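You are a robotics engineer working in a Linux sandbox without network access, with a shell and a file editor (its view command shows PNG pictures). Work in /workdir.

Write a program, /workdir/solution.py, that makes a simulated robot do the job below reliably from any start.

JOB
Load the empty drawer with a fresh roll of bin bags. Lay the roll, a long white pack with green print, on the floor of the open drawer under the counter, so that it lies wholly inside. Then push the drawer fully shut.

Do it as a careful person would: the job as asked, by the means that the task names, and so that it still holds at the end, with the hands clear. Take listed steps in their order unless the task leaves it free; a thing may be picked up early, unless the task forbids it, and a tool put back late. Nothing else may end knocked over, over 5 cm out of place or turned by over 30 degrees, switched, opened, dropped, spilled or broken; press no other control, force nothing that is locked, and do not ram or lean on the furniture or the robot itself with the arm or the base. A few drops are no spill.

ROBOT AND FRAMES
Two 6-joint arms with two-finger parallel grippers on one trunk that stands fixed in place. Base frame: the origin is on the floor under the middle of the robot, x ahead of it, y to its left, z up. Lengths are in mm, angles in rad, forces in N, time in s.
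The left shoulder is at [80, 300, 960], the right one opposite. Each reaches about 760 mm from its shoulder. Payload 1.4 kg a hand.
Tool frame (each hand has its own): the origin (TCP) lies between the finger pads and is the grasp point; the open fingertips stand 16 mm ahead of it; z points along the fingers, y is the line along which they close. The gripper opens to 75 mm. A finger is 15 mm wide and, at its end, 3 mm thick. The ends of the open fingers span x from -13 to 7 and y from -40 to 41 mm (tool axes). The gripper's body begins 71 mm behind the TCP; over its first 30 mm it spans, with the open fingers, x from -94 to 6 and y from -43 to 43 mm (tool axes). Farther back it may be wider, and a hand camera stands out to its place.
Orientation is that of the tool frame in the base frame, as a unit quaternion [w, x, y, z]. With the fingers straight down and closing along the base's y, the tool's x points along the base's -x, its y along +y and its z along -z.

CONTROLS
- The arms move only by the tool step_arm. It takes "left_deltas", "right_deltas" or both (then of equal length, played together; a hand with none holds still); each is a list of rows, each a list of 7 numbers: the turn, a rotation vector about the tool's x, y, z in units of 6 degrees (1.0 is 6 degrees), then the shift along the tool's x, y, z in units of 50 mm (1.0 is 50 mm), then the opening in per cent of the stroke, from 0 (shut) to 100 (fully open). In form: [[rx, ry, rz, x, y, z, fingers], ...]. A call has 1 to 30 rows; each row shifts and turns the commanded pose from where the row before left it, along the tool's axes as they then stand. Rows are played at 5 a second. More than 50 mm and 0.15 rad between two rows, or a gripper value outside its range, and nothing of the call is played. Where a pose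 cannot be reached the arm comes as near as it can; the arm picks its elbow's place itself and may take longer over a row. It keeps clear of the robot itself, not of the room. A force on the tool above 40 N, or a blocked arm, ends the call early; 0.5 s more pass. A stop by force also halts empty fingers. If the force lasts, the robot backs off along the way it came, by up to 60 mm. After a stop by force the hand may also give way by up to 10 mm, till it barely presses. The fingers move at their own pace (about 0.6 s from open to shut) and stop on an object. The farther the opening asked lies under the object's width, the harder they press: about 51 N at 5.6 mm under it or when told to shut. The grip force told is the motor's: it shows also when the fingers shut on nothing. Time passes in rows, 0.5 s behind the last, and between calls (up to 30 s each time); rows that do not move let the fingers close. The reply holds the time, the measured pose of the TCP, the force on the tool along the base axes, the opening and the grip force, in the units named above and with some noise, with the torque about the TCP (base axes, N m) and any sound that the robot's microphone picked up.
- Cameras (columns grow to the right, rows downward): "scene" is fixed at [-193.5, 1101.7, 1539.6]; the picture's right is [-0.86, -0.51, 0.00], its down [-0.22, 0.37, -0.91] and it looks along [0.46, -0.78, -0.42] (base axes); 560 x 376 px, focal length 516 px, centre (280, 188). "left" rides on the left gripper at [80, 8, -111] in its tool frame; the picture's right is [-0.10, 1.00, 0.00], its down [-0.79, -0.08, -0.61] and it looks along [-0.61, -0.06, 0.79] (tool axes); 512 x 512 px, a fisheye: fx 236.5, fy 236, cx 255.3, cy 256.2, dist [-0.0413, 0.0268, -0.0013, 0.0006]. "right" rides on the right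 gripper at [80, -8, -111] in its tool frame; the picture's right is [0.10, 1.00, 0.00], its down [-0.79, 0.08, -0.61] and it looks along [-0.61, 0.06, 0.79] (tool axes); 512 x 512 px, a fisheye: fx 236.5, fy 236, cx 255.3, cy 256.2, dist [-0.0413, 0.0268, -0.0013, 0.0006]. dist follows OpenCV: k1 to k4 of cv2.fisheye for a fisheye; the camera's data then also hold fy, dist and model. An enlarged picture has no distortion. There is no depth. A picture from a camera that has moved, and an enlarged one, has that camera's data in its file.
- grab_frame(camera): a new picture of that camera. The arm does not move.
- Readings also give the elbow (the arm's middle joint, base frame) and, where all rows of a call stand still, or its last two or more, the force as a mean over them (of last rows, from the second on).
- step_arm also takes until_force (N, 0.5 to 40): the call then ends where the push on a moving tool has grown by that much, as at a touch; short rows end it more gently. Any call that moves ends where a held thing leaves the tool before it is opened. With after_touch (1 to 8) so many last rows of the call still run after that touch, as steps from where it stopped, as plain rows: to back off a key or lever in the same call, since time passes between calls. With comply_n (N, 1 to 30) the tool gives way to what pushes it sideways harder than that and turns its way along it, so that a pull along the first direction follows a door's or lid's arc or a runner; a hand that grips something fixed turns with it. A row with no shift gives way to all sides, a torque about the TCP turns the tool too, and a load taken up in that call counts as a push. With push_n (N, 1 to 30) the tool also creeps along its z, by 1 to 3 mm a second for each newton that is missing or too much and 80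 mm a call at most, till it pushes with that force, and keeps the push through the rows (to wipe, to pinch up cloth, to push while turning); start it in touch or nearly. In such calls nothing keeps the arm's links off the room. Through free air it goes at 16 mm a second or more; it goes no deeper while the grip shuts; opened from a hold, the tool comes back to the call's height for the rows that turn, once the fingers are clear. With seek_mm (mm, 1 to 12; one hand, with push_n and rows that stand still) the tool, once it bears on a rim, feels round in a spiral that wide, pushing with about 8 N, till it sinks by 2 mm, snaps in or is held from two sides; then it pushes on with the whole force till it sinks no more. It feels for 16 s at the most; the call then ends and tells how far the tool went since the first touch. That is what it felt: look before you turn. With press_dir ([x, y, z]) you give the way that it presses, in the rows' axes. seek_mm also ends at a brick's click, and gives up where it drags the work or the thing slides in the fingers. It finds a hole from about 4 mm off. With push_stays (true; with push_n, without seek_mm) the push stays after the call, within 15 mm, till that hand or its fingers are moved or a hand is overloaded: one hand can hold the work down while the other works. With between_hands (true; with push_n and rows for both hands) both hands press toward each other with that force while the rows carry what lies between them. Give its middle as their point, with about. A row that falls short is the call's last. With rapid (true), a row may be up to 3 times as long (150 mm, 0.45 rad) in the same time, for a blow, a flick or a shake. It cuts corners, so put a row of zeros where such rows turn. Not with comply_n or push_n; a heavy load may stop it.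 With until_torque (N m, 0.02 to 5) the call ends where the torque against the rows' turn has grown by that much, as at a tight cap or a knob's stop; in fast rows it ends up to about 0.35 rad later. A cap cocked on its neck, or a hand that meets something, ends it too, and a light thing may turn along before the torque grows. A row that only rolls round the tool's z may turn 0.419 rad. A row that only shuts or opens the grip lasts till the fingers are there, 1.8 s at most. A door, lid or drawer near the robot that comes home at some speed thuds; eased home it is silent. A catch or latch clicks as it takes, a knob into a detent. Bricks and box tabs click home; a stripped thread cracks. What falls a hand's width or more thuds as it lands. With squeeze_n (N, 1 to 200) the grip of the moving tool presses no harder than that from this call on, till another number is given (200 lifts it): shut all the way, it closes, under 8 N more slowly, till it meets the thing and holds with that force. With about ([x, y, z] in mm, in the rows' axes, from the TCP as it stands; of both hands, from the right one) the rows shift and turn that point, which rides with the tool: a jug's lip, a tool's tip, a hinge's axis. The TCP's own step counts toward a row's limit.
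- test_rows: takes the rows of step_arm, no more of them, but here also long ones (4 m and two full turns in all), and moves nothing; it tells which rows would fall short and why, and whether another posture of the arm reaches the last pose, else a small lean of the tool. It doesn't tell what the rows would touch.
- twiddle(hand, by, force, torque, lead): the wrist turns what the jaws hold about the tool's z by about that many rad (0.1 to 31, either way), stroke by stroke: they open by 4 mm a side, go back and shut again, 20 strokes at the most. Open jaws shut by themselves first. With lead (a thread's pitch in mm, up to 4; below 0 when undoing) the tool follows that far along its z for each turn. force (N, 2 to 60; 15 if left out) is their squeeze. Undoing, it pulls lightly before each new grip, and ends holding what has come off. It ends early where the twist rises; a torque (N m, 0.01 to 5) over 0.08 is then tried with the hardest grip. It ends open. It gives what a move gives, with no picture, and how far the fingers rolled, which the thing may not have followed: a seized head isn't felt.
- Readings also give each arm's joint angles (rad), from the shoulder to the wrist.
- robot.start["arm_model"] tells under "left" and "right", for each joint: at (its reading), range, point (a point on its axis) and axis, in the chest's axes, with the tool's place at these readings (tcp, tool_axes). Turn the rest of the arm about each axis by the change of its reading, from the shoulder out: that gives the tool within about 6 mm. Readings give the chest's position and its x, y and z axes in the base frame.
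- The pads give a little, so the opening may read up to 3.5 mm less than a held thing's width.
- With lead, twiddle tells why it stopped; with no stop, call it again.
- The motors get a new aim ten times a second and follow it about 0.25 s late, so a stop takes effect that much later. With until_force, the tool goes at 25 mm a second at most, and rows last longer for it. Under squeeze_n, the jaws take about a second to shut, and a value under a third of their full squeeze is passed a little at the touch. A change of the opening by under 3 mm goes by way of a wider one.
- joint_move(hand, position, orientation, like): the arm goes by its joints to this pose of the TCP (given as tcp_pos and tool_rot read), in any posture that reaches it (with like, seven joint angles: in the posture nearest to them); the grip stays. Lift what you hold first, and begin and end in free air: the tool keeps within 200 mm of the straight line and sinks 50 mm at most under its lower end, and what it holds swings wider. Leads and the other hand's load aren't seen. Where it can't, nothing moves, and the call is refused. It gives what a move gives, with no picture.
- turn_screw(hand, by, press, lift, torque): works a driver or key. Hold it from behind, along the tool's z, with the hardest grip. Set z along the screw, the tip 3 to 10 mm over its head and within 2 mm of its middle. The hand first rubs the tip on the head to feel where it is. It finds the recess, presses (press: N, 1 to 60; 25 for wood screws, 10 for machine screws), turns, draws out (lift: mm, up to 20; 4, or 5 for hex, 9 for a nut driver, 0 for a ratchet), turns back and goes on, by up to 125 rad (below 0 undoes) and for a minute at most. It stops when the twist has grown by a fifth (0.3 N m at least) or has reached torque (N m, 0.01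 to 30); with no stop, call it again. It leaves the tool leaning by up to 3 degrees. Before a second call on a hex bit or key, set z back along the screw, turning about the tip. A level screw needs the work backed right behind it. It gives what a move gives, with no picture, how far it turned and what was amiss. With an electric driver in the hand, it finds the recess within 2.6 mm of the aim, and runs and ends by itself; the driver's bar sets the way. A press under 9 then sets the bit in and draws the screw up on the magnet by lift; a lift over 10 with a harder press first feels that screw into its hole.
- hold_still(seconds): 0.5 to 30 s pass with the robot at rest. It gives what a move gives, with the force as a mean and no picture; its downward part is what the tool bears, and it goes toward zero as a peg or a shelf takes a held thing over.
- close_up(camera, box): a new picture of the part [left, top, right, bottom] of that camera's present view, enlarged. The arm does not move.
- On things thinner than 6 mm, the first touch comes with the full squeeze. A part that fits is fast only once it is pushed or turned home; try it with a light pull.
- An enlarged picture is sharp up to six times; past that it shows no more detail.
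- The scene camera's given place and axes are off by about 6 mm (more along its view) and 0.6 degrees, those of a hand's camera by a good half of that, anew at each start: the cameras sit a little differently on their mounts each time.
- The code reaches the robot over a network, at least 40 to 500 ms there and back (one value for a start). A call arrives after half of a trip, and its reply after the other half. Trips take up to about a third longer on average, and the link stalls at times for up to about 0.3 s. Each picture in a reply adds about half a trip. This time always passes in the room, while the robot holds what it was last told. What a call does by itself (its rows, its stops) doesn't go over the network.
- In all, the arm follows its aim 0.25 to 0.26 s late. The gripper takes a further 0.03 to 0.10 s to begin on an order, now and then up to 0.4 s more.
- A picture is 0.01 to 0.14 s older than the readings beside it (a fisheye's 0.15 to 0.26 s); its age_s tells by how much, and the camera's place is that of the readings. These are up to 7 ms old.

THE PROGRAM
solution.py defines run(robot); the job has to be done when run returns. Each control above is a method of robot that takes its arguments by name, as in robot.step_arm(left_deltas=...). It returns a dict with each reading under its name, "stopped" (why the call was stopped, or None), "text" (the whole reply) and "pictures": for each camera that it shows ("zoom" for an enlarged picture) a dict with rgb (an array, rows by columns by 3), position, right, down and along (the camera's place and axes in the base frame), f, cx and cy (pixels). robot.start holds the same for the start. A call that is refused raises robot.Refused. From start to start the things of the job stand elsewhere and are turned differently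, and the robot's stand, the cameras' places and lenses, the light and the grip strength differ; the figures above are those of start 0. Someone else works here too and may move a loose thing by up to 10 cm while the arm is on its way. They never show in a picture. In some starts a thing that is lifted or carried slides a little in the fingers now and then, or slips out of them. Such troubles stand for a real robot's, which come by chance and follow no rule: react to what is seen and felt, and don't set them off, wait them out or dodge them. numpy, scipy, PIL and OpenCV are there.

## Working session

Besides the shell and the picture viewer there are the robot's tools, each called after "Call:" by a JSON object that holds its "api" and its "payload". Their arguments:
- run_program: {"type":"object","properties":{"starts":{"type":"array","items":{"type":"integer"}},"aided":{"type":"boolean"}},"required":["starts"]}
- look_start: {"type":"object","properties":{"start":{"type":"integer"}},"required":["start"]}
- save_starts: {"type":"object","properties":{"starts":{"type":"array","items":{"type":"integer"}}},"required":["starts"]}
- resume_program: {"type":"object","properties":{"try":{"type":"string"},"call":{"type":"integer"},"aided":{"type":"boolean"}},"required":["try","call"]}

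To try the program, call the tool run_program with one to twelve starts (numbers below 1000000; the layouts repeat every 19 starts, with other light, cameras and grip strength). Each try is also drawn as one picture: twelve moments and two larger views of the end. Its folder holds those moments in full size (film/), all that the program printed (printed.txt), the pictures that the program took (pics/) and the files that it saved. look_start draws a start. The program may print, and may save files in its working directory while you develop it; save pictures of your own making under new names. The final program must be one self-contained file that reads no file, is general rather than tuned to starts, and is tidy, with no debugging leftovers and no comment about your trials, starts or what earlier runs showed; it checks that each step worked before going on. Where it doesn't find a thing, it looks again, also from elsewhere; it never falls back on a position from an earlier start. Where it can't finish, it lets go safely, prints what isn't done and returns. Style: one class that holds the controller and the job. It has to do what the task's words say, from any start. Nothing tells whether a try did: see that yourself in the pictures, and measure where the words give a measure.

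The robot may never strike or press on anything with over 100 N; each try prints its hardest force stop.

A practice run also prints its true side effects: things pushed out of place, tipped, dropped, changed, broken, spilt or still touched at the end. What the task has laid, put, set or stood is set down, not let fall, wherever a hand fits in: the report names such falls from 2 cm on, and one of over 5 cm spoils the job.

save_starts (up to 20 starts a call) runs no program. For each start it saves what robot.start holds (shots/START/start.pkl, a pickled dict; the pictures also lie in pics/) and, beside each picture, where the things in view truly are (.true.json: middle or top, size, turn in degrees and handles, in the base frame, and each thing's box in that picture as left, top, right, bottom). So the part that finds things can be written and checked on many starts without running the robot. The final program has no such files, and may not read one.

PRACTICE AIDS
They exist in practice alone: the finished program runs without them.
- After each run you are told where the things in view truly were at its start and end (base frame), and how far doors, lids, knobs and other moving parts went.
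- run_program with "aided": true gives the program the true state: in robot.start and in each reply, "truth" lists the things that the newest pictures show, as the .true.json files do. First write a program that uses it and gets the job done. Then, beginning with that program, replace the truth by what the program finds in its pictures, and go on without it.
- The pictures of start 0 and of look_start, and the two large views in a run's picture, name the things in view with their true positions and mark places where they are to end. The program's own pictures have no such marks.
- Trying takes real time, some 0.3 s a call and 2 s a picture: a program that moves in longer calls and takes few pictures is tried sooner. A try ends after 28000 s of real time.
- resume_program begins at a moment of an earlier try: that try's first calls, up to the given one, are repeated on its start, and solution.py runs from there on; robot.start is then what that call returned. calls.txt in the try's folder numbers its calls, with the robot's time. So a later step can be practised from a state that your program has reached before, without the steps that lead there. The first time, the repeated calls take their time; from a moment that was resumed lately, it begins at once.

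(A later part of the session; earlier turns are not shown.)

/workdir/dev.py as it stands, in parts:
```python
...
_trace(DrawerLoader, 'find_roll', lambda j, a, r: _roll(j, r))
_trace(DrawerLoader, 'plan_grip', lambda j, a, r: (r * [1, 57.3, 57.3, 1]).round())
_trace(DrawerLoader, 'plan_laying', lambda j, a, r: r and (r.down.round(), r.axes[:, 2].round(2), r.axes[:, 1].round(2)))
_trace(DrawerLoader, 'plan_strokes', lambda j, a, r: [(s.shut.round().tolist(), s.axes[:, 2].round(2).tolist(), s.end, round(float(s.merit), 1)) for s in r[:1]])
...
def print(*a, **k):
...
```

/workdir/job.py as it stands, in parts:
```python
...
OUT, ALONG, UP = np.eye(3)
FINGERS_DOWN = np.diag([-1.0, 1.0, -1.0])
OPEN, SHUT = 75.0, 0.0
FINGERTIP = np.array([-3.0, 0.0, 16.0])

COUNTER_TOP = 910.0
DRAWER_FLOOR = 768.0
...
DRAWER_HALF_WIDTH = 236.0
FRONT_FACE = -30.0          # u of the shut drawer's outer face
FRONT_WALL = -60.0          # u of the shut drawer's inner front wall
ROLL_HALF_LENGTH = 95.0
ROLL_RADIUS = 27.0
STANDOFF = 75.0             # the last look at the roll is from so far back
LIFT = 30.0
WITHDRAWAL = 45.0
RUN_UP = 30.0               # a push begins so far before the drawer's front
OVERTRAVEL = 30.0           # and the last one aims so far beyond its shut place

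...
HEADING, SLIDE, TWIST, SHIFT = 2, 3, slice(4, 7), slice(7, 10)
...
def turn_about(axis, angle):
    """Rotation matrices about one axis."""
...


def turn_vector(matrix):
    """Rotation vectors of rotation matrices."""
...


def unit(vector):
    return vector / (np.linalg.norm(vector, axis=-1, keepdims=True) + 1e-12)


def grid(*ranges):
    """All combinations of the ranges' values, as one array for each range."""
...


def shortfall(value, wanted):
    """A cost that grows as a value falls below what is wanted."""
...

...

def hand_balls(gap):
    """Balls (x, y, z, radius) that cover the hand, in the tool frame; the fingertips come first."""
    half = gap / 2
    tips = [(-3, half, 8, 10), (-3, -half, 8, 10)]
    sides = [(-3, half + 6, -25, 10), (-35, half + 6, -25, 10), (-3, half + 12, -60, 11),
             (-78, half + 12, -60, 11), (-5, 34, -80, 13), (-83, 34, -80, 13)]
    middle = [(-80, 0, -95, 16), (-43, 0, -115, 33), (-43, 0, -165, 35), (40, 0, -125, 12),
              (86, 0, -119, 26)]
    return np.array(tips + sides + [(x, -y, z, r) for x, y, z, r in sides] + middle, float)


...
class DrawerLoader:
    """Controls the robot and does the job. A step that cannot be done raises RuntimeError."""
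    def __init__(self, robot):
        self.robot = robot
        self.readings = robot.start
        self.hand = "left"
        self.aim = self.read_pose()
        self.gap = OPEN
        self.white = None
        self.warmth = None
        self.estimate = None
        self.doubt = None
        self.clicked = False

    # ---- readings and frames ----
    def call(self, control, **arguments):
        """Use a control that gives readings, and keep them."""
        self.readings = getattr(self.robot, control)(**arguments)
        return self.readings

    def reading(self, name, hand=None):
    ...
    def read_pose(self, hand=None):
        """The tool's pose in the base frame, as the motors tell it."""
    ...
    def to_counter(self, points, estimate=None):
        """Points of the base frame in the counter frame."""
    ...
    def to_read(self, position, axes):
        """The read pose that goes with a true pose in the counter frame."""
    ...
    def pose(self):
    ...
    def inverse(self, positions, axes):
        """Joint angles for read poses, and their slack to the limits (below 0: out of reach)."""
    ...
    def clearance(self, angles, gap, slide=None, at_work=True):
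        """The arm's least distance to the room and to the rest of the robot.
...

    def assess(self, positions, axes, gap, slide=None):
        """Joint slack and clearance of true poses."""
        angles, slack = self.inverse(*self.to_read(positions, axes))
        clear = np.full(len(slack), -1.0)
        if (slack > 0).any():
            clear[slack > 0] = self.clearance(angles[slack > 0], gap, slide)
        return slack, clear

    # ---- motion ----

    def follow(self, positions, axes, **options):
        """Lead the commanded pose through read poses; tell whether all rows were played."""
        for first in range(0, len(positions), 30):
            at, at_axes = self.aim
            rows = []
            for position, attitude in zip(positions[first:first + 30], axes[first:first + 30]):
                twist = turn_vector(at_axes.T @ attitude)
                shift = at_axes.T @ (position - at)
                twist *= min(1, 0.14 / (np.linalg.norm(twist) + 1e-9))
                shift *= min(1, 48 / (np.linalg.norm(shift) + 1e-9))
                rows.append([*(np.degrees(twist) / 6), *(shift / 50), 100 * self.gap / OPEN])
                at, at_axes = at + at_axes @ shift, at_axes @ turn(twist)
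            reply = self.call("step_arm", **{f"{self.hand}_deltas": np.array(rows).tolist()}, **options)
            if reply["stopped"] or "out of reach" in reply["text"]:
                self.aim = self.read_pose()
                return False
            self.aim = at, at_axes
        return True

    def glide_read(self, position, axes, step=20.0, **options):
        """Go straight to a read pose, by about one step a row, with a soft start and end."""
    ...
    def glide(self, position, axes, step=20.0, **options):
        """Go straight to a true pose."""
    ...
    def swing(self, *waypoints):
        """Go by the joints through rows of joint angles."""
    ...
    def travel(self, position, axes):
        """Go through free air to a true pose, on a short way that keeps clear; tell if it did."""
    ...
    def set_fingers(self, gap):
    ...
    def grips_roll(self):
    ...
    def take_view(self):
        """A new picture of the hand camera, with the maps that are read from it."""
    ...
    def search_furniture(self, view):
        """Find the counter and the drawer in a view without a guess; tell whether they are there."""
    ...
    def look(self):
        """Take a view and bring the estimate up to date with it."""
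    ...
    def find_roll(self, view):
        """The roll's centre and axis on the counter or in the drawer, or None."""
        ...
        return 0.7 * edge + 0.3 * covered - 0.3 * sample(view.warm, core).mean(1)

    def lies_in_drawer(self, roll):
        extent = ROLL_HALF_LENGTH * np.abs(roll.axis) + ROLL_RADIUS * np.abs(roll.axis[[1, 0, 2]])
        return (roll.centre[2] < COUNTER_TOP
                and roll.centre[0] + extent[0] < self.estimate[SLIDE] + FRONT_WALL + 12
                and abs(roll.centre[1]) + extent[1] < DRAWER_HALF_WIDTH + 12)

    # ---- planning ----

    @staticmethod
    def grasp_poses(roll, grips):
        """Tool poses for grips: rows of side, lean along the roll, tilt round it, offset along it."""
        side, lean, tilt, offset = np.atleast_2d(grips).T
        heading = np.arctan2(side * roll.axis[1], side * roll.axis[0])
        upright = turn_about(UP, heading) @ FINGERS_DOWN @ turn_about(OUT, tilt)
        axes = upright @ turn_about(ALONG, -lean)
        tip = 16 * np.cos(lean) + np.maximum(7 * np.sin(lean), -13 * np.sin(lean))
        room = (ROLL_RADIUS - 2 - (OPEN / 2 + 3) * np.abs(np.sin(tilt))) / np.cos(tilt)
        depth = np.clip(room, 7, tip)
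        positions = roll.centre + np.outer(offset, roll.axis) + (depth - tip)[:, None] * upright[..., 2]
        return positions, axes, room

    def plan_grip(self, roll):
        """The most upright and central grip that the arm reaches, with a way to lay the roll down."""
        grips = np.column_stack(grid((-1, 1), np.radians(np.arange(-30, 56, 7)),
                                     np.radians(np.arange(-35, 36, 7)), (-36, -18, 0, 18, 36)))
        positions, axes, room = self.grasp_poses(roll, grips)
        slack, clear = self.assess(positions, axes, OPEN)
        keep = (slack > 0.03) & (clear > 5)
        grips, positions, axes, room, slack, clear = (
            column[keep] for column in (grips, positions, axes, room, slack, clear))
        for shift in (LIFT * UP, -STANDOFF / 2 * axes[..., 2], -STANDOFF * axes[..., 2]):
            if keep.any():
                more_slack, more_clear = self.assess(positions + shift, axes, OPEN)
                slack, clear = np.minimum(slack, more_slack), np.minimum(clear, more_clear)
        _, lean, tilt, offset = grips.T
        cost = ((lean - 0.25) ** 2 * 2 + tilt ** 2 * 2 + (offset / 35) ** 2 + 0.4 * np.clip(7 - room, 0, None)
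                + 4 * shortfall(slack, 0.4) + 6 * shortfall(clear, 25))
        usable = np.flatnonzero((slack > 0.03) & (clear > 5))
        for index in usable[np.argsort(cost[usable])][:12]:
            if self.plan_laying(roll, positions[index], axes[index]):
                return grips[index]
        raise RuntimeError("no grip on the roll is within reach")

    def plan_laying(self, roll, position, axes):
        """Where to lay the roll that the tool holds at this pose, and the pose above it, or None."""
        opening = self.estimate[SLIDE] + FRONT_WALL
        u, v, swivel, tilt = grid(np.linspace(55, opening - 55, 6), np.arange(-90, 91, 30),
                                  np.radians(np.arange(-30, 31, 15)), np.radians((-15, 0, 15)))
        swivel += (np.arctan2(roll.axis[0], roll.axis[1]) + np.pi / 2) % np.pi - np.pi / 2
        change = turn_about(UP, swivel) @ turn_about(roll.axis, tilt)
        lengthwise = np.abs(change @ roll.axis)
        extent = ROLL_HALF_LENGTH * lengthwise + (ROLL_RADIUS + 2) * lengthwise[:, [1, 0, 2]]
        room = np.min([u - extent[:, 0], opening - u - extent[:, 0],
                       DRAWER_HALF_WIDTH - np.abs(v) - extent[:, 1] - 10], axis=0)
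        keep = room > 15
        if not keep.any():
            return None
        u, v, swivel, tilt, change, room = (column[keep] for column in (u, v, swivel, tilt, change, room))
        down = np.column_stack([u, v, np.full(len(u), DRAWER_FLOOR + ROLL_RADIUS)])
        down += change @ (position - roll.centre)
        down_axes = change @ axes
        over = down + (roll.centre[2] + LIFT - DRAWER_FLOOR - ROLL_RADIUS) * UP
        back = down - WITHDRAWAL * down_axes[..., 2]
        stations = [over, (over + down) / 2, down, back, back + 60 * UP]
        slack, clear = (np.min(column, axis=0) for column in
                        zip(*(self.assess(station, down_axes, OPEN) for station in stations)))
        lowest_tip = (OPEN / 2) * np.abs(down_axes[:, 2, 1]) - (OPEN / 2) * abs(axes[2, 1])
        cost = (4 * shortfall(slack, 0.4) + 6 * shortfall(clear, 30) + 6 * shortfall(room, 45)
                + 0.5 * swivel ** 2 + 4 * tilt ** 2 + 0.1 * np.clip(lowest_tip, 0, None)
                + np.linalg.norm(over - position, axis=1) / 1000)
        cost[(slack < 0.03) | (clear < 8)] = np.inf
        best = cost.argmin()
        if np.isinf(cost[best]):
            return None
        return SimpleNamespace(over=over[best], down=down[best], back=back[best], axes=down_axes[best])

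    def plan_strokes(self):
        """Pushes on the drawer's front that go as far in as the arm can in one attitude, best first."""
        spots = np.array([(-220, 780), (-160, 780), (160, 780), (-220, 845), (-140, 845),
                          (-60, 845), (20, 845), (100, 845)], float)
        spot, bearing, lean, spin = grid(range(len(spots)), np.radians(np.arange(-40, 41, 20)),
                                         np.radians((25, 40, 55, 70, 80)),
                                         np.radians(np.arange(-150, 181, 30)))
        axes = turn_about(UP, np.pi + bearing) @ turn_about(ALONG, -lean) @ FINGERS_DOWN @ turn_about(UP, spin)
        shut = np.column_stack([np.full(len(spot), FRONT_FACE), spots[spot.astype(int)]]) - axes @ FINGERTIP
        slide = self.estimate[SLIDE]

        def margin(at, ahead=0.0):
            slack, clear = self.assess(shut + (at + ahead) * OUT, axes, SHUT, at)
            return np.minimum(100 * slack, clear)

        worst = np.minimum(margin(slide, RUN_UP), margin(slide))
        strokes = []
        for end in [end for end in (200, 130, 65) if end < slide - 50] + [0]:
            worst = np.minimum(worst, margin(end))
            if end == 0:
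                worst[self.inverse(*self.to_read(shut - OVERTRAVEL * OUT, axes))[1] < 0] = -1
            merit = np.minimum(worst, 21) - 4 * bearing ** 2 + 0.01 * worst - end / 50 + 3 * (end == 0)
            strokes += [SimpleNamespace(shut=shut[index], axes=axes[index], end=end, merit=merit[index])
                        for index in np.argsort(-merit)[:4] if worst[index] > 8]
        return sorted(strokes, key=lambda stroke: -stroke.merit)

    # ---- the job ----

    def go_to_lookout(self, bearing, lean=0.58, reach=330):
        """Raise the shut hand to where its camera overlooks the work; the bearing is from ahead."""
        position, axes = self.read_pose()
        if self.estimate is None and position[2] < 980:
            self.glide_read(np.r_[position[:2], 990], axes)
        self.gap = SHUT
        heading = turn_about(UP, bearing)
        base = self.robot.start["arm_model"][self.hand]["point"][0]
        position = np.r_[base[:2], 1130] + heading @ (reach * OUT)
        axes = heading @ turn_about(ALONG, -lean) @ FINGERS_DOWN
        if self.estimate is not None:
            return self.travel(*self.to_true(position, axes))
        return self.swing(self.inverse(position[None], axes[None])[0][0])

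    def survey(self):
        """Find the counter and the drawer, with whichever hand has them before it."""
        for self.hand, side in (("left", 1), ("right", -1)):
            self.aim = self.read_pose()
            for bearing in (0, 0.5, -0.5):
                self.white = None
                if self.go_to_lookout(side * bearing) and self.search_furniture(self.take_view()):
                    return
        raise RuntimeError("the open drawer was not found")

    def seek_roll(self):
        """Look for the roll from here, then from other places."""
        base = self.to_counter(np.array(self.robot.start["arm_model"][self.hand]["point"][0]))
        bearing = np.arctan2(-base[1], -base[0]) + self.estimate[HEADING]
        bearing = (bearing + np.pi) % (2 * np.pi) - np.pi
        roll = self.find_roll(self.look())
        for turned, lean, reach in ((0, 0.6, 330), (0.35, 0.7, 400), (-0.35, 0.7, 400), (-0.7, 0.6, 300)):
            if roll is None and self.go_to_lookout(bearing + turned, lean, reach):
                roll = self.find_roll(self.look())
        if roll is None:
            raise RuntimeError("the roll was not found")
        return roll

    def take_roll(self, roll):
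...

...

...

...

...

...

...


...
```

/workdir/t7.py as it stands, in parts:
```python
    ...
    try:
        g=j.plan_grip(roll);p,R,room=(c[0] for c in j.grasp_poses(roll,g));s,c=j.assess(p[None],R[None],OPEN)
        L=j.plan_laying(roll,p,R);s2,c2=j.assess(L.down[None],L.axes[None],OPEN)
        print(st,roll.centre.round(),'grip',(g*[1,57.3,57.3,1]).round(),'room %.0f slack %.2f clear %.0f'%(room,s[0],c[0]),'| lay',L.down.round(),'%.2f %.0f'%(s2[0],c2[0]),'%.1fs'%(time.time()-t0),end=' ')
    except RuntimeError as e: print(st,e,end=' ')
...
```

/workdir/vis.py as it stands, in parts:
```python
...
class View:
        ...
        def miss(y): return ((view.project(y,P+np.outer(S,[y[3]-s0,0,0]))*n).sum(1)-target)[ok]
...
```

```bash
cd /workdir && python3 - <<'E'
s=open('job.py').read()
a=s.index('    # ---- planning ----')
s=s[:a]+'''    # ---- planning ----

    @staticmethod
    def grasp_poses(roll, grips):
        """Tool poses for grips (side, lean along the roll, tilt round it, offset along it).

        The third result is how far beyond the roll's axis the lower fingertip has room to go.
        """
        side, lean, tilt, offset = grips.T
        heading = np.arctan2(side * roll.axis[1], side * roll.axis[0])
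        upright = turn_about(UP, heading) @ FINGERS_DOWN @ turn_about(OUT, tilt)
        tip = 16 * np.cos(lean) + np.maximum(7 * np.sin(lean), -13 * np.sin(lean))
        room = (ROLL_RADIUS - 2 - (OPEN / 2 + 3) * np.abs(np.sin(tilt))) / np.cos(tilt)
        sink = np.clip(room, 7, tip) - tip
        positions = roll.centre + offset[..., None] * roll.axis + sink[..., None] * upright[..., 2]
        return positions, upright @ turn_about(ALONG, -lean), room

    def plan_grip(self, roll, least_clearance):
        """The most upright and central grip in reach from which the roll can be laid, or None."""
        grips = np.column_stack(grid((-1, 1), np.radians(np.arange(-30, 56, 7)),
                                     np.radians(np.arange(-35, 36, 7)), (-36, -18, 0, 18, 36)))
        positions, axes, room = self.grasp_poses(roll, grips)
        back = -STANDOFF * axes[..., 2]
        slack, clear = self.assess([positions, positions + LIFT * UP, positions + back / 2, positions + back],
                                   axes, OPEN)
        _, lean, tilt, offset = grips.T
        cost = (2 * (lean - 0.25) ** 2 + 2 * tilt ** 2 + (offset / 35) ** 2 + 0.4 * np.clip(7 - room, 0, None)
                + 4 * shortfall(slack, 0.4) + 6 * shortfall(clear, 25))
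        usable = np.flatnonzero((slack > 0.03) & (clear > least_clearance))
        return next((grips[index] for index in usable[np.argsort(cost[usable])][:12]
                     if self.plan_laying(roll, positions[index], axes[index])), None)

    def plan_laying(self, roll, position, axes):
        """The poses by which the roll, held at this pose, gets to the drawer's floor, or None."""
        opening = self.estimate[SLIDE] + FRONT_WALL
        u, v, swivel, tilt = grid(np.linspace(55, opening - 55, 6), np.arange(-90, 91, 30),
                                  np.radians(np.arange(-30, 31, 15)), np.radians((-15, 0, 15)))
        swivel += (np.arctan2(roll.axis[0], roll.axis[1]) + np.pi / 2) % np.pi - np.pi / 2
        change = turn_about(UP, swivel) @ turn_about(roll.axis, tilt)
        extent = roll_extent(change @ roll.axis)
        room = np.min([u - extent[:, 0], opening - u - extent[:, 0],
                       DRAWER_HALF_WIDTH - 10 - np.abs(v) - extent[:, 1]], axis=0)
        down = np.column_stack([u, v, np.full(len(u), DRAWER_FLOOR + ROLL_RADIUS)])
        down += change @ (position - roll.centre)
        down_axes = change @ axes
        over = down + (roll.centre[2] + LIFT - DRAWER_FLOOR - ROLL_RADIUS) * UP
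        back = down - WITHDRAWAL * down_axes[..., 2]
        slack, clear = self.assess([down, over, (over + down) / 2, back, back + RISE * UP], down_axes, OPEN)
        lower_tip = OPEN / 2 * (np.abs(down_axes[:, 2, 1]) - abs(axes[2, 1]))
        cost = (4 * shortfall(slack, 0.4) + 6 * shortfall(clear, 30) + 6 * shortfall(room, 45)
                + 0.5 * swivel ** 2 + 4 * tilt ** 2 + 0.1 * np.clip(lower_tip, 0, None)
                + np.linalg.norm(over - position, axis=1) / 1000)
        cost[(slack < 0.03) | (clear < 8) | (room < 15)] = np.inf
        best = cost.argmin()
        if np.isinf(cost[best]):
            return None

        # The roll leaves the counter only where its whole length is over the drawer.
        way = [(position + LIFT * UP, axes)]
        limit = DRAWER_HALF_WIDTH - ROLL_HALF_LENGTH - 20
        inward = position + LIFT * UP + (np.clip(roll.centre[1], -limit, limit) - roll.centre[1]) * ALONG
        if abs(roll.centre[1]) > limit and min(self.assess([inward[None]], axes[None], OPEN))[0] > 0.03:
            way.append((inward, axes))
        return way + [(over[best], down_axes[best]), (down[best], down_axes[best])]

    def plan_strokes(self):
        """Pushes on the drawer's front that go as far in as the arm can in one attitude, best first."""
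        spots = np.array([(-220, 780), (-160, 780), (160, 780), (220, 780)]
                         + [(v, 845) for v in range(-210, 211, 70)], float)
        spot, bearing, lean, spin = grid(range(len(spots)), np.radians(np.arange(-40, 41, 20)),
                                         np.radians((25, 40, 55, 70, 80)),
                                         np.radians(np.arange(-150, 181, 30)))
        axes = attitude(np.pi + bearing, lean, spin)
        shut = np.column_stack([np.full(len(spot), FRONT_FACE), spots[spot.astype(int)]]) - axes @ FINGERTIP
        slide = self.estimate[SLIDE]
        margin = np.full(len(shut), np.inf)
        strokes = []
        for end in [slide, *(end for end in (200, 130, 65) if end < slide - 50), 0]:
            alive = margin > 8
            stations = [shut[alive] + end * OUT]
            if end == slide:
                stations.append(shut[alive] + (slide + RUN_UP) * OUT)
            slack, clear = self.assess(stations, axes[alive], SHUT, end)
            margin[alive] = np.min([margin[alive], 100 * slack, clear], axis=0)
            if end < slide or end == 0:
                merit = np.minimum(margin, 21) + 0.01 * margin - 4 * bearing ** 2 - end / 50 + 3 * (end == 0)
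                strokes += [SimpleNamespace(shut=shut[index], axes=axes[index], end=end, merit=merit[index])
                            for index in np.argsort(-merit)[:4] if margin[index] > 8]
        return sorted(strokes, key=lambda stroke: -stroke.merit)

    # ---- the job ----

    def survey(self):
        """Find the counter and the drawer, with the hand on whose side they stand."""
        for self.hand, side in (("left", 1), ("right", -1)):
            self.aim = position, axes = self.read_pose()
            self.gap = OPEN
            self.glide_read(np.r_[position[:2], max(position[2], COUNTER_TOP + 80)], axes)
            self.gap = SHUT
            shoulder = self.robot.start["arm_model"][self.hand]["point"][0]
            for bearing in side * np.array([0, 0.4, -0.4]):
                position = np.r_[shoulder[:2], COUNTER_TOP + 220] + turn_about(UP, bearing) @ (330 * OUT)
                self.swing(self.inverse(position[None], attitude(bearing, 0.58, 0)[None])[0][0])
                self.white = None
                if self.search_furniture(self.take_view()) and side * self.estimate[1] > -100:
                    return
        raise RuntimeError("the open drawer was not found")

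    def go_to_view(self, eye, target):
        """Bring the hand's camera to a place from which it faces a target; tell whether it did."""
        self.gap = SHUT
        axes = attitude(*grid(np.radians(np.arange(0, 360, 20)), np.radians((15, 35, 55, 75)),
                              np.radians(np.arange(-90, 91, 30))))
        positions = eye - axes @ HAND_CAMERA
        slack, clear = self.assess([positions], axes, SHUT)
        cost = shortfall(slack, 0.4) + shortfall(clear, 60) - axes[..., 2] @ unit(np.subtract(target, eye))
        return any(self.travel(positions[index], axes[index])
                   for index in np.argsort(cost)[:3] if slack[index] > 0.05 and clear[index] > 30)

    def seek_roll(self):
        """Look for the roll from here, then from over the counter and from before the drawer."""
        shoulder = self.to_counter(np.array(self.robot.start["arm_model"][self.hand]["point"][0]))
        near = np.clip(shoulder[1], -120, 120)
        roll = self.find_roll(self.look())
        for eye, target in (((120, near, 1200), (0, 0, 880)),
                            ((self.estimate[SLIDE], near, 1040), (-30, 0, 790)),
                            ((140, 0, 1150), (0, -near, 880)),
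                            ((40, 1.8 * near, 1200), (-150, near, 910))):
            if roll is None and self.go_to_view(eye, target):
                roll = self.find_roll(self.look())
        if roll is None:
            raise RuntimeError("the roll was not found")
        return roll

    def take_roll(self, roll, grip):
        """Shut the fingers on the roll; give it as last seen, or None after a miss."""
        self.gap = OPEN
        position, axes, _ = self.grasp_poses(roll, grip)
        if not self.travel(position - STANDOFF * axes[:, 2], axes):
            return None
        seen = self.find_roll(self.look())
        if seen is None or roll_change(roll, seen) > 22:
            return None
        seen.axis *= np.sign(seen.axis @ roll.axis)
        roll = seen
        position, axes, _ = self.grasp_poses(roll, grip)
        self.glide(position - 0.7 * STANDOFF * axes[:, 2], axes, 10)
        for _ in range(3):
            lag = np.clip((position - self.pose()[0]) @ axes[:, 2], 0, None)
            if lag > 2:
                self.glide(position + (lag < 12) * lag * axes[:, 2], axes, 6, until_force=18)
        if np.linalg.norm(self.pose()[0] - position) < 12:
            seen = self.find_roll(self.look())
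            if seen is None or seen.score < 0.7 or roll_change(roll, seen) < 22:
                self.set_fingers(SHUT)
                if self.grips_roll():
                    return roll
        self.let_go()
        return None

    def let_go(self):
        """Open the fingers, draw them back the way they point and raise the hand."""
        self.set_fingers(OPEN)
        position, axes = self.pose()
        self.glide(position - WITHDRAWAL * axes[:, 2], axes, 12)
        self.glide(position - WITHDRAWAL * axes[:, 2] + RISE * UP, axes)

    def lower_to_touch(self, position, axes):
        """Lower the held roll until it rests, which it should with the tool at this pose."""
        for force in (8, 12, 16):
            self.glide(position - 20 * UP, axes, 5, until_force=force)
            if self.pose()[0][2] < position[2] + 6 or not self.grips_roll():
                return

    def lay_roll(self, roll):
        """Carry the gripped roll to the drawer's floor and let go; tell whether it was set down."""
        way = self.plan_laying(roll, *self.pose())
        if way is None:
            self.let_go()
            return False
        down, down_axes = way.pop()
        for position, axes in way + [(down + 25 * UP, down_axes)]:
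            arrived = any(self.glide(position, axes, 16) or not self.grips_roll() for _ in range(3))
            if not self.grips_roll():
                position, axes = self.pose()
                self.glide(position + RISE * UP, axes)
                return False
            if not arrived:
                raise RuntimeError("the way to the drawer is blocked")
        self.lower_to_touch(down, down_axes)
        set_down = self.grips_roll()
        self.let_go()
        return set_down

    def load_drawer(self):
        """Lay the roll in the drawer, anew after a miss or a slip, until it is seen to lie there."""
        laid, inside_tries = False, 0
        for _ in range(14):
            roll = self.seek_roll()
            inside = self.lies_in_drawer(roll)
            if inside and laid:
                return
            inside_tries += inside
            grip = self.plan_grip(roll, 15 if inside else 5)
            if inside and (grip is None or inside_tries > 4):
                print("The roll slipped into the drawer; it lies wholly inside and is left there.")
                return
            if grip is None:
                self.go_to_view((120, roll.centre[1], 1200), roll.centre)
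                continue
            roll = self.take_roll(roll, grip)
            laid = roll is not None and self.lay_roll(roll)
        raise RuntimeError("the roll could not be gripped and carried")

    def push(self, stroke):
        """Push the drawer's front to the stroke's end and back off; tell whether it is home."""
        goal = stroke.shut + (stroke.end or -OVERTRAVEL) * OUT
        self.sounds = ""
        for force in (18, 20, 24, 28):
            before = self.pose()[0][0]
            whole_way = self.glide(goal, stroke.axes, 12, until_force=force)
            position = self.pose()[0]
            left = position[0] - stroke.shut[0]
            home = left < 25 if "click" in self.sounds else left < 12 and before - position[0] < 2
            if home or whole_way:
                break
        self.estimate[SLIDE] = 0 if home else np.clip(left, 0, self.estimate[SLIDE])
        self.doubt[SLIDE, SLIDE] += 100
        self.glide(np.r_[position[0] + RUN_UP + 15, stroke.shut[1:]], stroke.axes, 12)
        return home

    def shut_drawer(self):
        """Push the drawer in with the shut fingers, in as many strokes as the arm's room asks."""
        self.gap = SHUT
        for _ in range(5):
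            stroke = next((stroke for stroke in self.plan_strokes()
                           if self.travel(stroke.shut + (self.estimate[SLIDE] + RUN_UP) * OUT, stroke.axes)),
                          None)
            if stroke is None:
                raise RuntimeError("the drawer's front is out of reach")
            self.look()
            if self.push(stroke):
                return
            self.look()
        raise RuntimeError("the drawer does not go home")

    def retire(self):
        """Put down what the hand still holds, and take it clear of everything."""
        if self.grips_roll():
            position, axes = self.pose()
            self.lower_to_touch(np.r_[position[:2], DRAWER_FLOOR + ROLL_RADIUS], axes)
            self.let_go()
        if self.estimate is not None:
            v = np.clip(self.pose()[0][1], -150, 150)
            self.go_to_view((200, v, 1200), (0, v, 880))

    def run(self):
        to_do = ["lay the roll in the drawer", "push the drawer shut"]
        try:
            self.survey()
            self.load_drawer()
            to_do.pop(0)
            self.shut_drawer()
            print("The roll lies in the drawer, and the drawer is shut.")
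        except (RuntimeError, self.robot.Refused) as trouble:
            print(f"Not done: {'; '.join(to_do)} ({trouble}).")
        self.retire()


def run(robot):
    DrawerLoader(robot).run()
'''
a=s.index('    def assess(self');b=s.index('    # ---- motion ----')
s=s[:a]+'''    def assess(self, stations, axes, gap, slide=None):
        """Least joint slack and clearance of each attitude over its true positions at the stations."""
        slack, clear = np.full((2, len(axes)), np.inf)
        for positions in stations:
            alive = np.flatnonzero(slack > 0)
            if len(alive):
                angles, more = self.inverse(*self.to_read(positions[alive], axes[alive]))
                slack[alive] = np.minimum(slack[alive], more)
                clear[alive] = np.minimum(clear[alive], self.clearance(angles, gap, slide))
        return slack, clear

'''+s[b:]
a=s.index('    def lies_in_drawer(self');b=s.index('    # ---- planning ----')
s=s[:a]+'''    def lies_in_drawer(self, roll):
        u, v, z = roll.centre
        depth, width, _ = roll_extent(roll.axis)
        return (z < COUNTER_TOP and u + depth < self.estimate[SLIDE] + FRONT_WALL + 12
                and abs(v) + width < DRAWER_HALF_WIDTH + 12)

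'''+s[b:]
s=s.replace('''def hand_balls(gap):''','''def roll_extent(axis):
    """How far a lying roll reaches from its centre along u, v and z."""
    return ROLL_HALF_LENGTH * np.abs(axis) + ROLL_RADIUS * np.abs(axis[..., [1, 0, 2]])


def roll_change(roll, other):
    """How far two sightings of the roll differ, in what matters to a grip."""
    shift = other.centre - roll.centre
    return np.linalg.norm(np.r_[shift - 0.5 * (shift @ roll.axis) * roll.axis,
                                100 * np.cross(roll.axis, other.axis)])


def hand_balls(gap):''')
s=s.replace('''def unit(vector):''','''def attitude(bearing, lean, spin):
    """Tool axes: the fingers lean from straight down toward a bearing and spin about themselves."""
    return turn_about(UP, bearing) @ turn_about(ALONG, -lean) @ FINGERS_DOWN @ turn_about(UP, spin)


def unit(vector):''')
s=s.replace("for position, attitude in zip(positions[first:first + 30], axes[first:first + 30]):\n                twist = turn_vector(at_axes.T @ attitude)","for position, goal_axes in zip(positions[first:first + 30], axes[first:first + 30]):\n                twist = turn_vector(at_axes.T @ goal_axes)")
s=s.replace("FINGERTIP = np.array([-3.0, 0.0, 16.0])\n","FINGERTIP = np.array([-3.0, 0.0, 16.0])\nHAND_CAMERA = np.array([80.0, 0.0, -111.0])\n")
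s=s.replace("LIFT = 30.0\nWITHDRAWAL = 45.0\n","LIFT = 38.0\nWITHDRAWAL = 45.0           # opened fingers go back so far, and then rise\nRISE = 70.0\n").replace("OVERTRAVEL = 30.0","OVERTRAVEL = 40.0")
s=s.replace("        self.clicked = False\n","        self.sounds = \"\"\n")
s=s.replace('''(**arguments)
        return self.readings''','''(**arguments)
        self.sounds += self.readings.get("heard", "")
        return self.readings''')
open('job.py','w').write(s)
d=open('dev.py').read()
d=d.replace("lambda j, a, r: (r * [1, 57.3, 57.3, 1]).round())","lambda j, a, r: r if r is None else (r * [1, 57.3, 57.3, 1]).round())")
d=d.replace("r and (r.down.round(), r.axes[:, 2].round(2), r.axes[:, 1].round(2)))","r and (len(r), r[-1][0].round(), r[-1][1][:, 2].round(2), r[-1][1][:, 1].round(2)))")
open('dev.py','w').write(d)
t=open('t7.py').read()
t=t.replace("g=j.plan_grip(roll);p,R,room=(c[0] for c in j.grasp_poses(roll,g));s,c=j.assess(p[None],R[None],OPEN)","g=j.plan_grip(roll,5);p,R,room=j.grasp_poses(roll,g);s,c=j.assess([p[None]],R[None],OPEN)").replace("j.assess(L.down[None],L.axes[None],OPEN)","j.assess([L[-1][0][None]],L[-1][1][None],OPEN)").replace("L.down.round()","len(L),L[-1][0].round()")
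open('t7.py','w').write(t)
E
export OMP_NUM_THREADS=1 OPENBLAS_NUM_THREADS=1; python3 t7.py 0 1 2 3 5 11 13 15 17; cat job.py dev.py > solution.py
```

```text
0 [ -39. -124.  937.] grip [-1. 26. -7.  0.] room 20 slack 0.59 clear 36 | lay 4 [ 99. -30. 795.] 1.01 35 1.3s | push [-217.  791.] [-0.8 -0.3 -0.6] 0 21 1.1s
1 [ -50. -186.  937.] grip [ 1. 26. -7.  0.] room 20 slack 0.68 clear 34 | lay 4 [ 99. -30. 795.] 1.23 35 1.3s | push [-157.  791.] [-0.8 -0.3 -0.6] 0 20 1.0s
2 [ -50. -146.  937.] grip [  1.  19. -28.   0.] room 7 slack 0.68 clear 28 | lay 4 [ 82. -60. 804.] 1.02 28 1.3s | push [152. 781.] [-0.9  0.3 -0.2] 0 24 1.4s
3 [ -35. -141.  937.] grip [ 1. 26. -7.  0.] room 20 slack 0.64 clear 37 | lay 4 [ 99. -60. 795.] 1.17 30 1.1s | push [-162.  791.] [-0.8  0.  -0.6] 0 14 1.0s
5 [ -50. -201.  937.] grip [ 1. 26. -7.  0.] room 20 slack 0.68 clear 27 | lay 4 [ 99. -30. 795.] 1.13 35 1.4s | push [-72. 856.] [-0.8  0.  -0.6] 65 20 | push [-163.  787.] [-0.9  0.  -0.3] 0 24 1.9s
11 [-36. -48. 937.] grip [  1.  40. -28.   0.] room 7 slack 0.53 clear 29 | lay 3 [ 82.   0. 804.] 1.15 24 1.2s | push [-163.  787.] [-0.9  0.  -0.3] 0 24 1.2s
13 [ -50. -156.  937.] grip [ 1. 26. -7.  0.] room 20 slack 0.58 clear 35 | lay 3 [121. -60. 795.] 0.88 26 0.9s | push [-223.  790.] [-0.8  0.  -0.6] 0 24 1.0s
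15 [ -43. -185.  937.] grip [-1. 19. -7.  0.] room 20 slack 0.67 clear 36 | lay 4 [ 99. -60. 795.] 1.15 36 1.2s | push [ -5. 856.] [-0.8  0.3 -0.6] 65 19 | push [-162.  788.] [-0.9  0.  -0.3] 0 24 1.8s
17 [ -50. -168.  937.] grip [ 1. 26. -7.  0.] room 20 slack 0.66 clear 35 | lay 4 [121. -60. 795.] 0.98 28 1.0s | push [-78. 849.] [-0.9  0.3 -0.3] 65 19 | push [-222.  788.] [-0.9  0.  -0.3] 0 24 1.6s
```

```bash
cd /workdir && sed -i 's/room = (ROLL_RADIUS - 2 - (OPEN/room = (ROLL_RADIUS - 4 - (OPEN/' job.py && cat job.py dev.py > solution.py && cat > sm.py <<'E'
import sys,glob,re
for d in sorted(glob.glob('runs/'+sys.argv[1]+'_*'),key=lambda d:int(d.split('start')[-1])):
    T=open(d+'/trace.txt').read().split('\n');print('==',d[5:])
    for l in T:
        l=re.sub(r' \(\d+\.\ds\)','',l)
        if l.startswith(('find_roll','plan_grip','Not','The','push','plan_strokes')) or 'good False' in l or 'plan_way None' in l or ("['" in l): print('  ',l.strip()[:int(sys.argv[2]) if sys.argv[2:] else 150])
E
```

```text
(no output)
```

Call:
{"api": "run_program", "payload": {"starts": [2,4,11,15,17,9], "aided": true}}

```text
start 2: the program ran to its end; ended at 113 s after 41 calls; force stops 0; side effects: none; picture: runs/006_start2/film.png
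truly, at the start (base frame, mm): roll of trash bags middle [564.0, 573.0, 937.0], turned -45.0 degrees; dish cupboard drawer inside top [648.0, 452.0, 768.0], turned -45.0 degrees; dish cupboard drawer middle [602.0, 405.0, 786.0], slid to 280.0 (shut 0.0, open 475.0); gas range front right knob middle [347.0, 696.0, 856.0], turned to 0.0 degrees (shut 0.0, open 160.0)
truly, at the end (base frame, mm): dish cupboard drawer middle [800.0, 603.0, 786.0], slid to 0.0 (shut 0.0, open 475.0); lid middle [815.0, 330.0, 1004.0], turned -45.0 degrees; cumin jar middle [815.0, 330.0, 960.0], turned -45.0 degrees; trivet middle [794.0, 521.0, 919.0], turned -45.0 degrees
truly, parts that move: dish cupboard drawer slides from 0 (shut) to 475 (open) mm: 280 at the start, 0 to 280 on the way, 0 at the end; gas range front right knob turns from 0 (shut) to 160 (open) degrees: 0 at the start, 0 to 0 on the way, 0 at the end; gas range back right knob turns from 0 (shut) to 160 (open) degrees: 0 at the start, 0 to 0 on the way, 0 at the end; dish cupboard door turns from 0 (shut) to 94 (open) degrees: 0 at the start, 0 to 0 on the way, 0 at the end
The roll lies in the drawer, and the drawer is shut.

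start 4: the program ran to its end; ended at 111 s after 41 calls; force stops 0; side effects: none; picture: runs/006_start4/film.png
truly, at the start (base frame, mm): roll of trash bags middle [563.0, 574.0, 937.0], turned -45.0 degrees; dish cupboard drawer inside top [648.0, 452.0, 768.0], turned -45.0 degrees; dish cupboard drawer middle [602.0, 405.0, 786.0], slid to 280.0 (shut 0.0, open 475.0); gas range front right knob middle [347.0, 696.0, 856.0], turned to 0.0 degrees (shut 0.0, open 160.0)
truly, at the end (base frame, mm): dish cupboard drawer middle [800.0, 603.0, 786.0], slid to -0.0 (shut 0.0, open 475.0); lid middle [815.0, 331.0, 1004.0], turned -45.0 degrees; cumin jar middle [815.0, 331.0, 960.0], turned -45.0 degrees; trivet middle [793.0, 522.0, 919.0], turned -45.0 degrees
truly, parts that move: dish cupboard drawer slides from 0 (shut) to 475 (open) mm: 280 at the start, -0 to 280 on the way, -0 at the end; gas range front right knob turns from 0 (shut) to 160 (open) degrees: 0 at the start, 0 to 0 on the way, 0 at the end; gas range back right knob turns from 0 (shut) to 160 (open) degrees: 0 at the start, 0 to 0 on the way, 0 at the end; dish cupboard door turns from 0 (shut) to 94 (open) degrees: 0 at the start, 0 to 0 on the way, 0 at the end
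The roll lies in the drawer, and the drawer is shut.

start 11: the program ran to its end; ended at 100 s after 34 calls; force stops 0; side effects: none; picture: runs/006_start11/film.png
truly, at the start (base frame, mm): roll of trash bags middle [693.0, 353.0, 937.0], turned -39.0 degrees; dish cupboard drawer inside top [719.0, 310.0, 768.0], turned -45.0 degrees; dish cupboard drawer middle [672.0, 264.0, 786.0], slid to 280.0 (shut 0.0, open 475.0); gas range front right knob middle [418.0, 555.0, 856.0], turned to 0.0 degrees (shut 0.0, open 160.0); gas range back right knob middle [347.0, 625.0, 856.0], turned to 0.0 degrees (shut 0.0, open 160.0)
truly, at the end (base frame, mm): dish cupboard drawer middle [870.0, 462.0, 786.0], slid to -0.0 (shut 0.0, open 475.0); gas range front right knob middle [418.0, 555.0, 856.0], turned to 0.0 degrees (shut 0.0, open 160.0); gas range back right knob middle [347.0, 625.0, 856.0], turned to 0.0 degrees (shut 0.0, open 160.0); front right burner cap middle [465.0, 737.0, 935.0], turned -45.0 degrees; wooden spoon middle [825.0, 571.0, 918.0], turned 43.0 degrees; trivet middle [924.0, 387.0, 919.0], turned -45.0 degrees; serving spoon middle [754.0, 613.0, 921.0], turned 45.0 degrees
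truly, parts that move: dish cupboard drawer slides from 0 (shut) to 475 (open) mm: 280 at the start, -0 to 280 on the way, -0 at the end; gas range front right knob turns from 0 (shut) to 160 (open) degrees: 0 at the start, 0 to 0 on the way, 0 at the end; gas range back right knob turns from 0 (shut) to 160 (open) degrees: 0 at the start, 0 to 0 on the way, 0 at the end; dish cupboard door turns from 0 (shut) to 94 (open) degrees: 0 at the start, 0 to 0 on the way, 0 at the end
The roll lies in the drawer, and the drawer is shut.

start 15: the program ran to its end; ended at 116 s after 44 calls; force stops 0; side effects: none; picture: runs/006_start15/film.png
truly, at the start (base frame, mm): roll of trash bags middle [460.0, 313.0, 937.0], turned 141.0 degrees; dish cupboard drawer inside top [578.0, 169.0, 768.0], turned -45.0 degrees; dish cupboard drawer middle [531.0, 122.0, 786.0], slid to 280.0 (shut 0.0, open 475.0); gas range back right knob middle [205.0, 484.0, 856.0], turned to 0.0 degrees (shut 0.0, open 160.0); front right burner cap middle [324.0, 595.0, 935.0], turned -45.0 degrees; gas range front right knob middle [276.0, 413.0, 856.0], turned to 0.0 degrees (shut 0.0, open 160.0); gas range oven dial middle [64.0, 625.0, 856.0], turned to 0.0 degrees (shut 0.0, open 230.0); right range grate middle [406.0, 731.0, 934.0], turned -45.0 degrees; back right burner cap middle [529.0, 800.0, 935.0], turned -45.0 degrees; left range grate middle [169.0, 967.0, 934.0], turned -45.0 degrees; serving spoon middle [601.0, 460.0, 921.0], turned 45.0 degrees
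truly, at the end (base frame, mm): dish cupboard drawer middle [729.0, 320.0, 786.0], slid to -0.0 (shut 0.0, open 475.0); gas range front right knob middle [276.0, 413.0, 856.0], turned to 0.0 degrees (shut 0.0, open 160.0)
truly, parts that move: dish cupboard drawer slides from 0 (shut) to 475 (open) mm: 280 at the start, -0 to 280 on the way, -0 at the end; gas range back right knob turns from 0 (shut) to 160 (open) degrees: 0 at the start, 0 to 0 on the way, 0 at the end; gas range front right knob turns from 0 (shut) to 160 (open) degrees: 0 at the start, 0 to 0 on the way, 0 at the end; gas range oven dial turns from 0 (shut) to 230 (open) degrees: 0 at the start, 0 to 0 on the way, 0 at the end; dish cupboard door turns from 0 (shut) to 94 (open) degrees: 0 at the start, 0 to 0 on the way, 0 at the end
The roll lies in the drawer, and the drawer is shut.

start 17: the program ran to its end; ended at 112 s after 44 calls; force stops 0; side effects: none; picture: runs/006_start17/film.png
truly, at the start (base frame, mm): roll of trash bags middle [548.0, 235.0, 937.0], turned -45.0 degrees; dish cupboard drawer inside top [648.0, 98.0, 768.0], turned -45.0 degrees; dish cupboard drawer middle [602.0, 52.0, 786.0], slid to 280.0 (shut 0.0, open 475.0); gas range front right knob middle [347.0, 343.0, 856.0], turned to 0.0 degrees (shut 0.0, open 160.0); gas range back right knob middle [276.0, 413.0, 856.0], turned to 0.0 degrees (shut 0.0, open 160.0); front right burner cap middle [395.0, 525.0, 935.0], turned -45.0 degrees; serving spoon middle [609.0, 409.0, 921.0], turned 45.0 degrees; wooden spoon middle [680.0, 367.0, 918.0], turned 43.0 degrees; right range grate middle [477.0, 660.0, 934.0], turned -45.0 degrees
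truly, at the end (base frame, mm): dish cupboard drawer middle [800.0, 250.0, 786.0], slid to -0.0 (shut 0.0, open 475.0); gas range front right knob middle [347.0, 343.0, 856.0], turned to 0.0 degrees (shut 0.0, open 160.0); trivet middle [779.0, 183.0, 919.0], turned -45.0 degrees; lid middle [800.0, -8.0, 1004.0], turned -45.0 degrees; cumin jar middle [800.0, -8.0, 960.0], turned -45.0 degrees; wooden spoon middle [680.0, 367.0, 918.0], turned 43.0 degrees; serving spoon middle [609.0, 409.0, 921.0], turned 45.0 degrees; gas range back right knob middle [276.0, 413.0, 856.0], turned to 0.0 degrees (shut 0.0, open 160.0); front right burner cap middle [395.0, 525.0, 935.0], turned -45.0 degrees
truly, parts that move: dish cupboard drawer slides from 0 (shut) to 475 (open) mm: 280 at the start, -0 to 280 on the way, -0 at the end; gas range front right knob turns from 0 (shut) to 160 (open) degrees: 0 at the start, 0 to 0 on the way, 0 at the end; gas range back right knob turns from 0 (shut) to 160 (open) degrees: 0 at the start, 0 to 0 on the way, 0 at the end; dish cupboard door turns from 0 (shut) to 94 (open) degrees: 0 at the start, 0 to 0 on the way, 0 at the end
The roll lies in the drawer, and the drawer is shut.

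start 9: the program ran to its end; ended at 101 s after 34 calls; force stops 0; side effects: none; picture: runs/006_start9/film.png
truly, at the start (base frame, mm): roll of trash bags middle [618.0, 270.0, 937.0], turned 142.0 degrees; dish cupboard drawer inside top [648.0, 240.0, 768.0], turned -45.0 degrees; dish cupboard drawer middle [602.0, 193.0, 786.0], slid to 280.0 (shut 0.0, open 475.0); gas range front right knob middle [347.0, 484.0, 856.0], turned to 0.0 degrees (shut 0.0, open 160.0); gas range back right knob middle [276.0, 555.0, 856.0], turned to 0.0 degrees (shut 0.0, open 160.0); front right burner cap middle [395.0, 666.0, 935.0], turned -45.0 degrees; serving spoon middle [672.0, 530.0, 921.0], turned 45.0 degrees; wooden spoon middle [742.0, 488.0, 918.0], turned 43.0 degrees; trivet middle [841.0, 304.0, 919.0], turned -45.0 degrees
truly, at the end (base frame, mm): roll of trash bags middle [762.0, 383.0, 794.0], turned 135.0 degrees; dish cupboard drawer inside top [846.0, 438.0, 768.0], turned -45.0 degrees; dish cupboard drawer middle [800.0, 391.0, 786.0], slid to -0.0 (shut 0.0, open 475.0); gas range front right knob middle [347.0, 484.0, 856.0], turned to 0.0 degrees (shut 0.0, open 160.0); gas range back right knob middle [276.0, 555.0, 856.0], turned to 0.0 degrees (shut 0.0, open 160.0); front right burner cap middle [395.0, 666.0, 935.0], turned -45.0 degrees; wooden spoon middle [742.0, 488.0, 918.0], turned 43.0 degrees; serving spoon middle [672.0, 530.0, 921.0], turned 45.0 degrees; trivet middle [841.0, 304.0, 919.0], turned -45.0 degrees
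truly, parts that move: dish cupboard drawer slides from 0 (shut) to 475 (open) mm: 280 at the start, -0 to 280 on the way, -0 at the end; gas range front right knob turns from 0 (shut) to 160 (open) degrees: 0 at the start, 0 to 0 on the way, 0 at the end; gas range back right knob turns from 0 (shut) to 160 (open) degrees: 0 at the start, 0 to 0 on the way, 0 at the end; dish cupboard door turns from 0 (shut) to 94 (open) degrees: 0 at the start, 0 to 0 on the way, 0 at the end
The roll lies in the drawer, and the drawer is shut.
```

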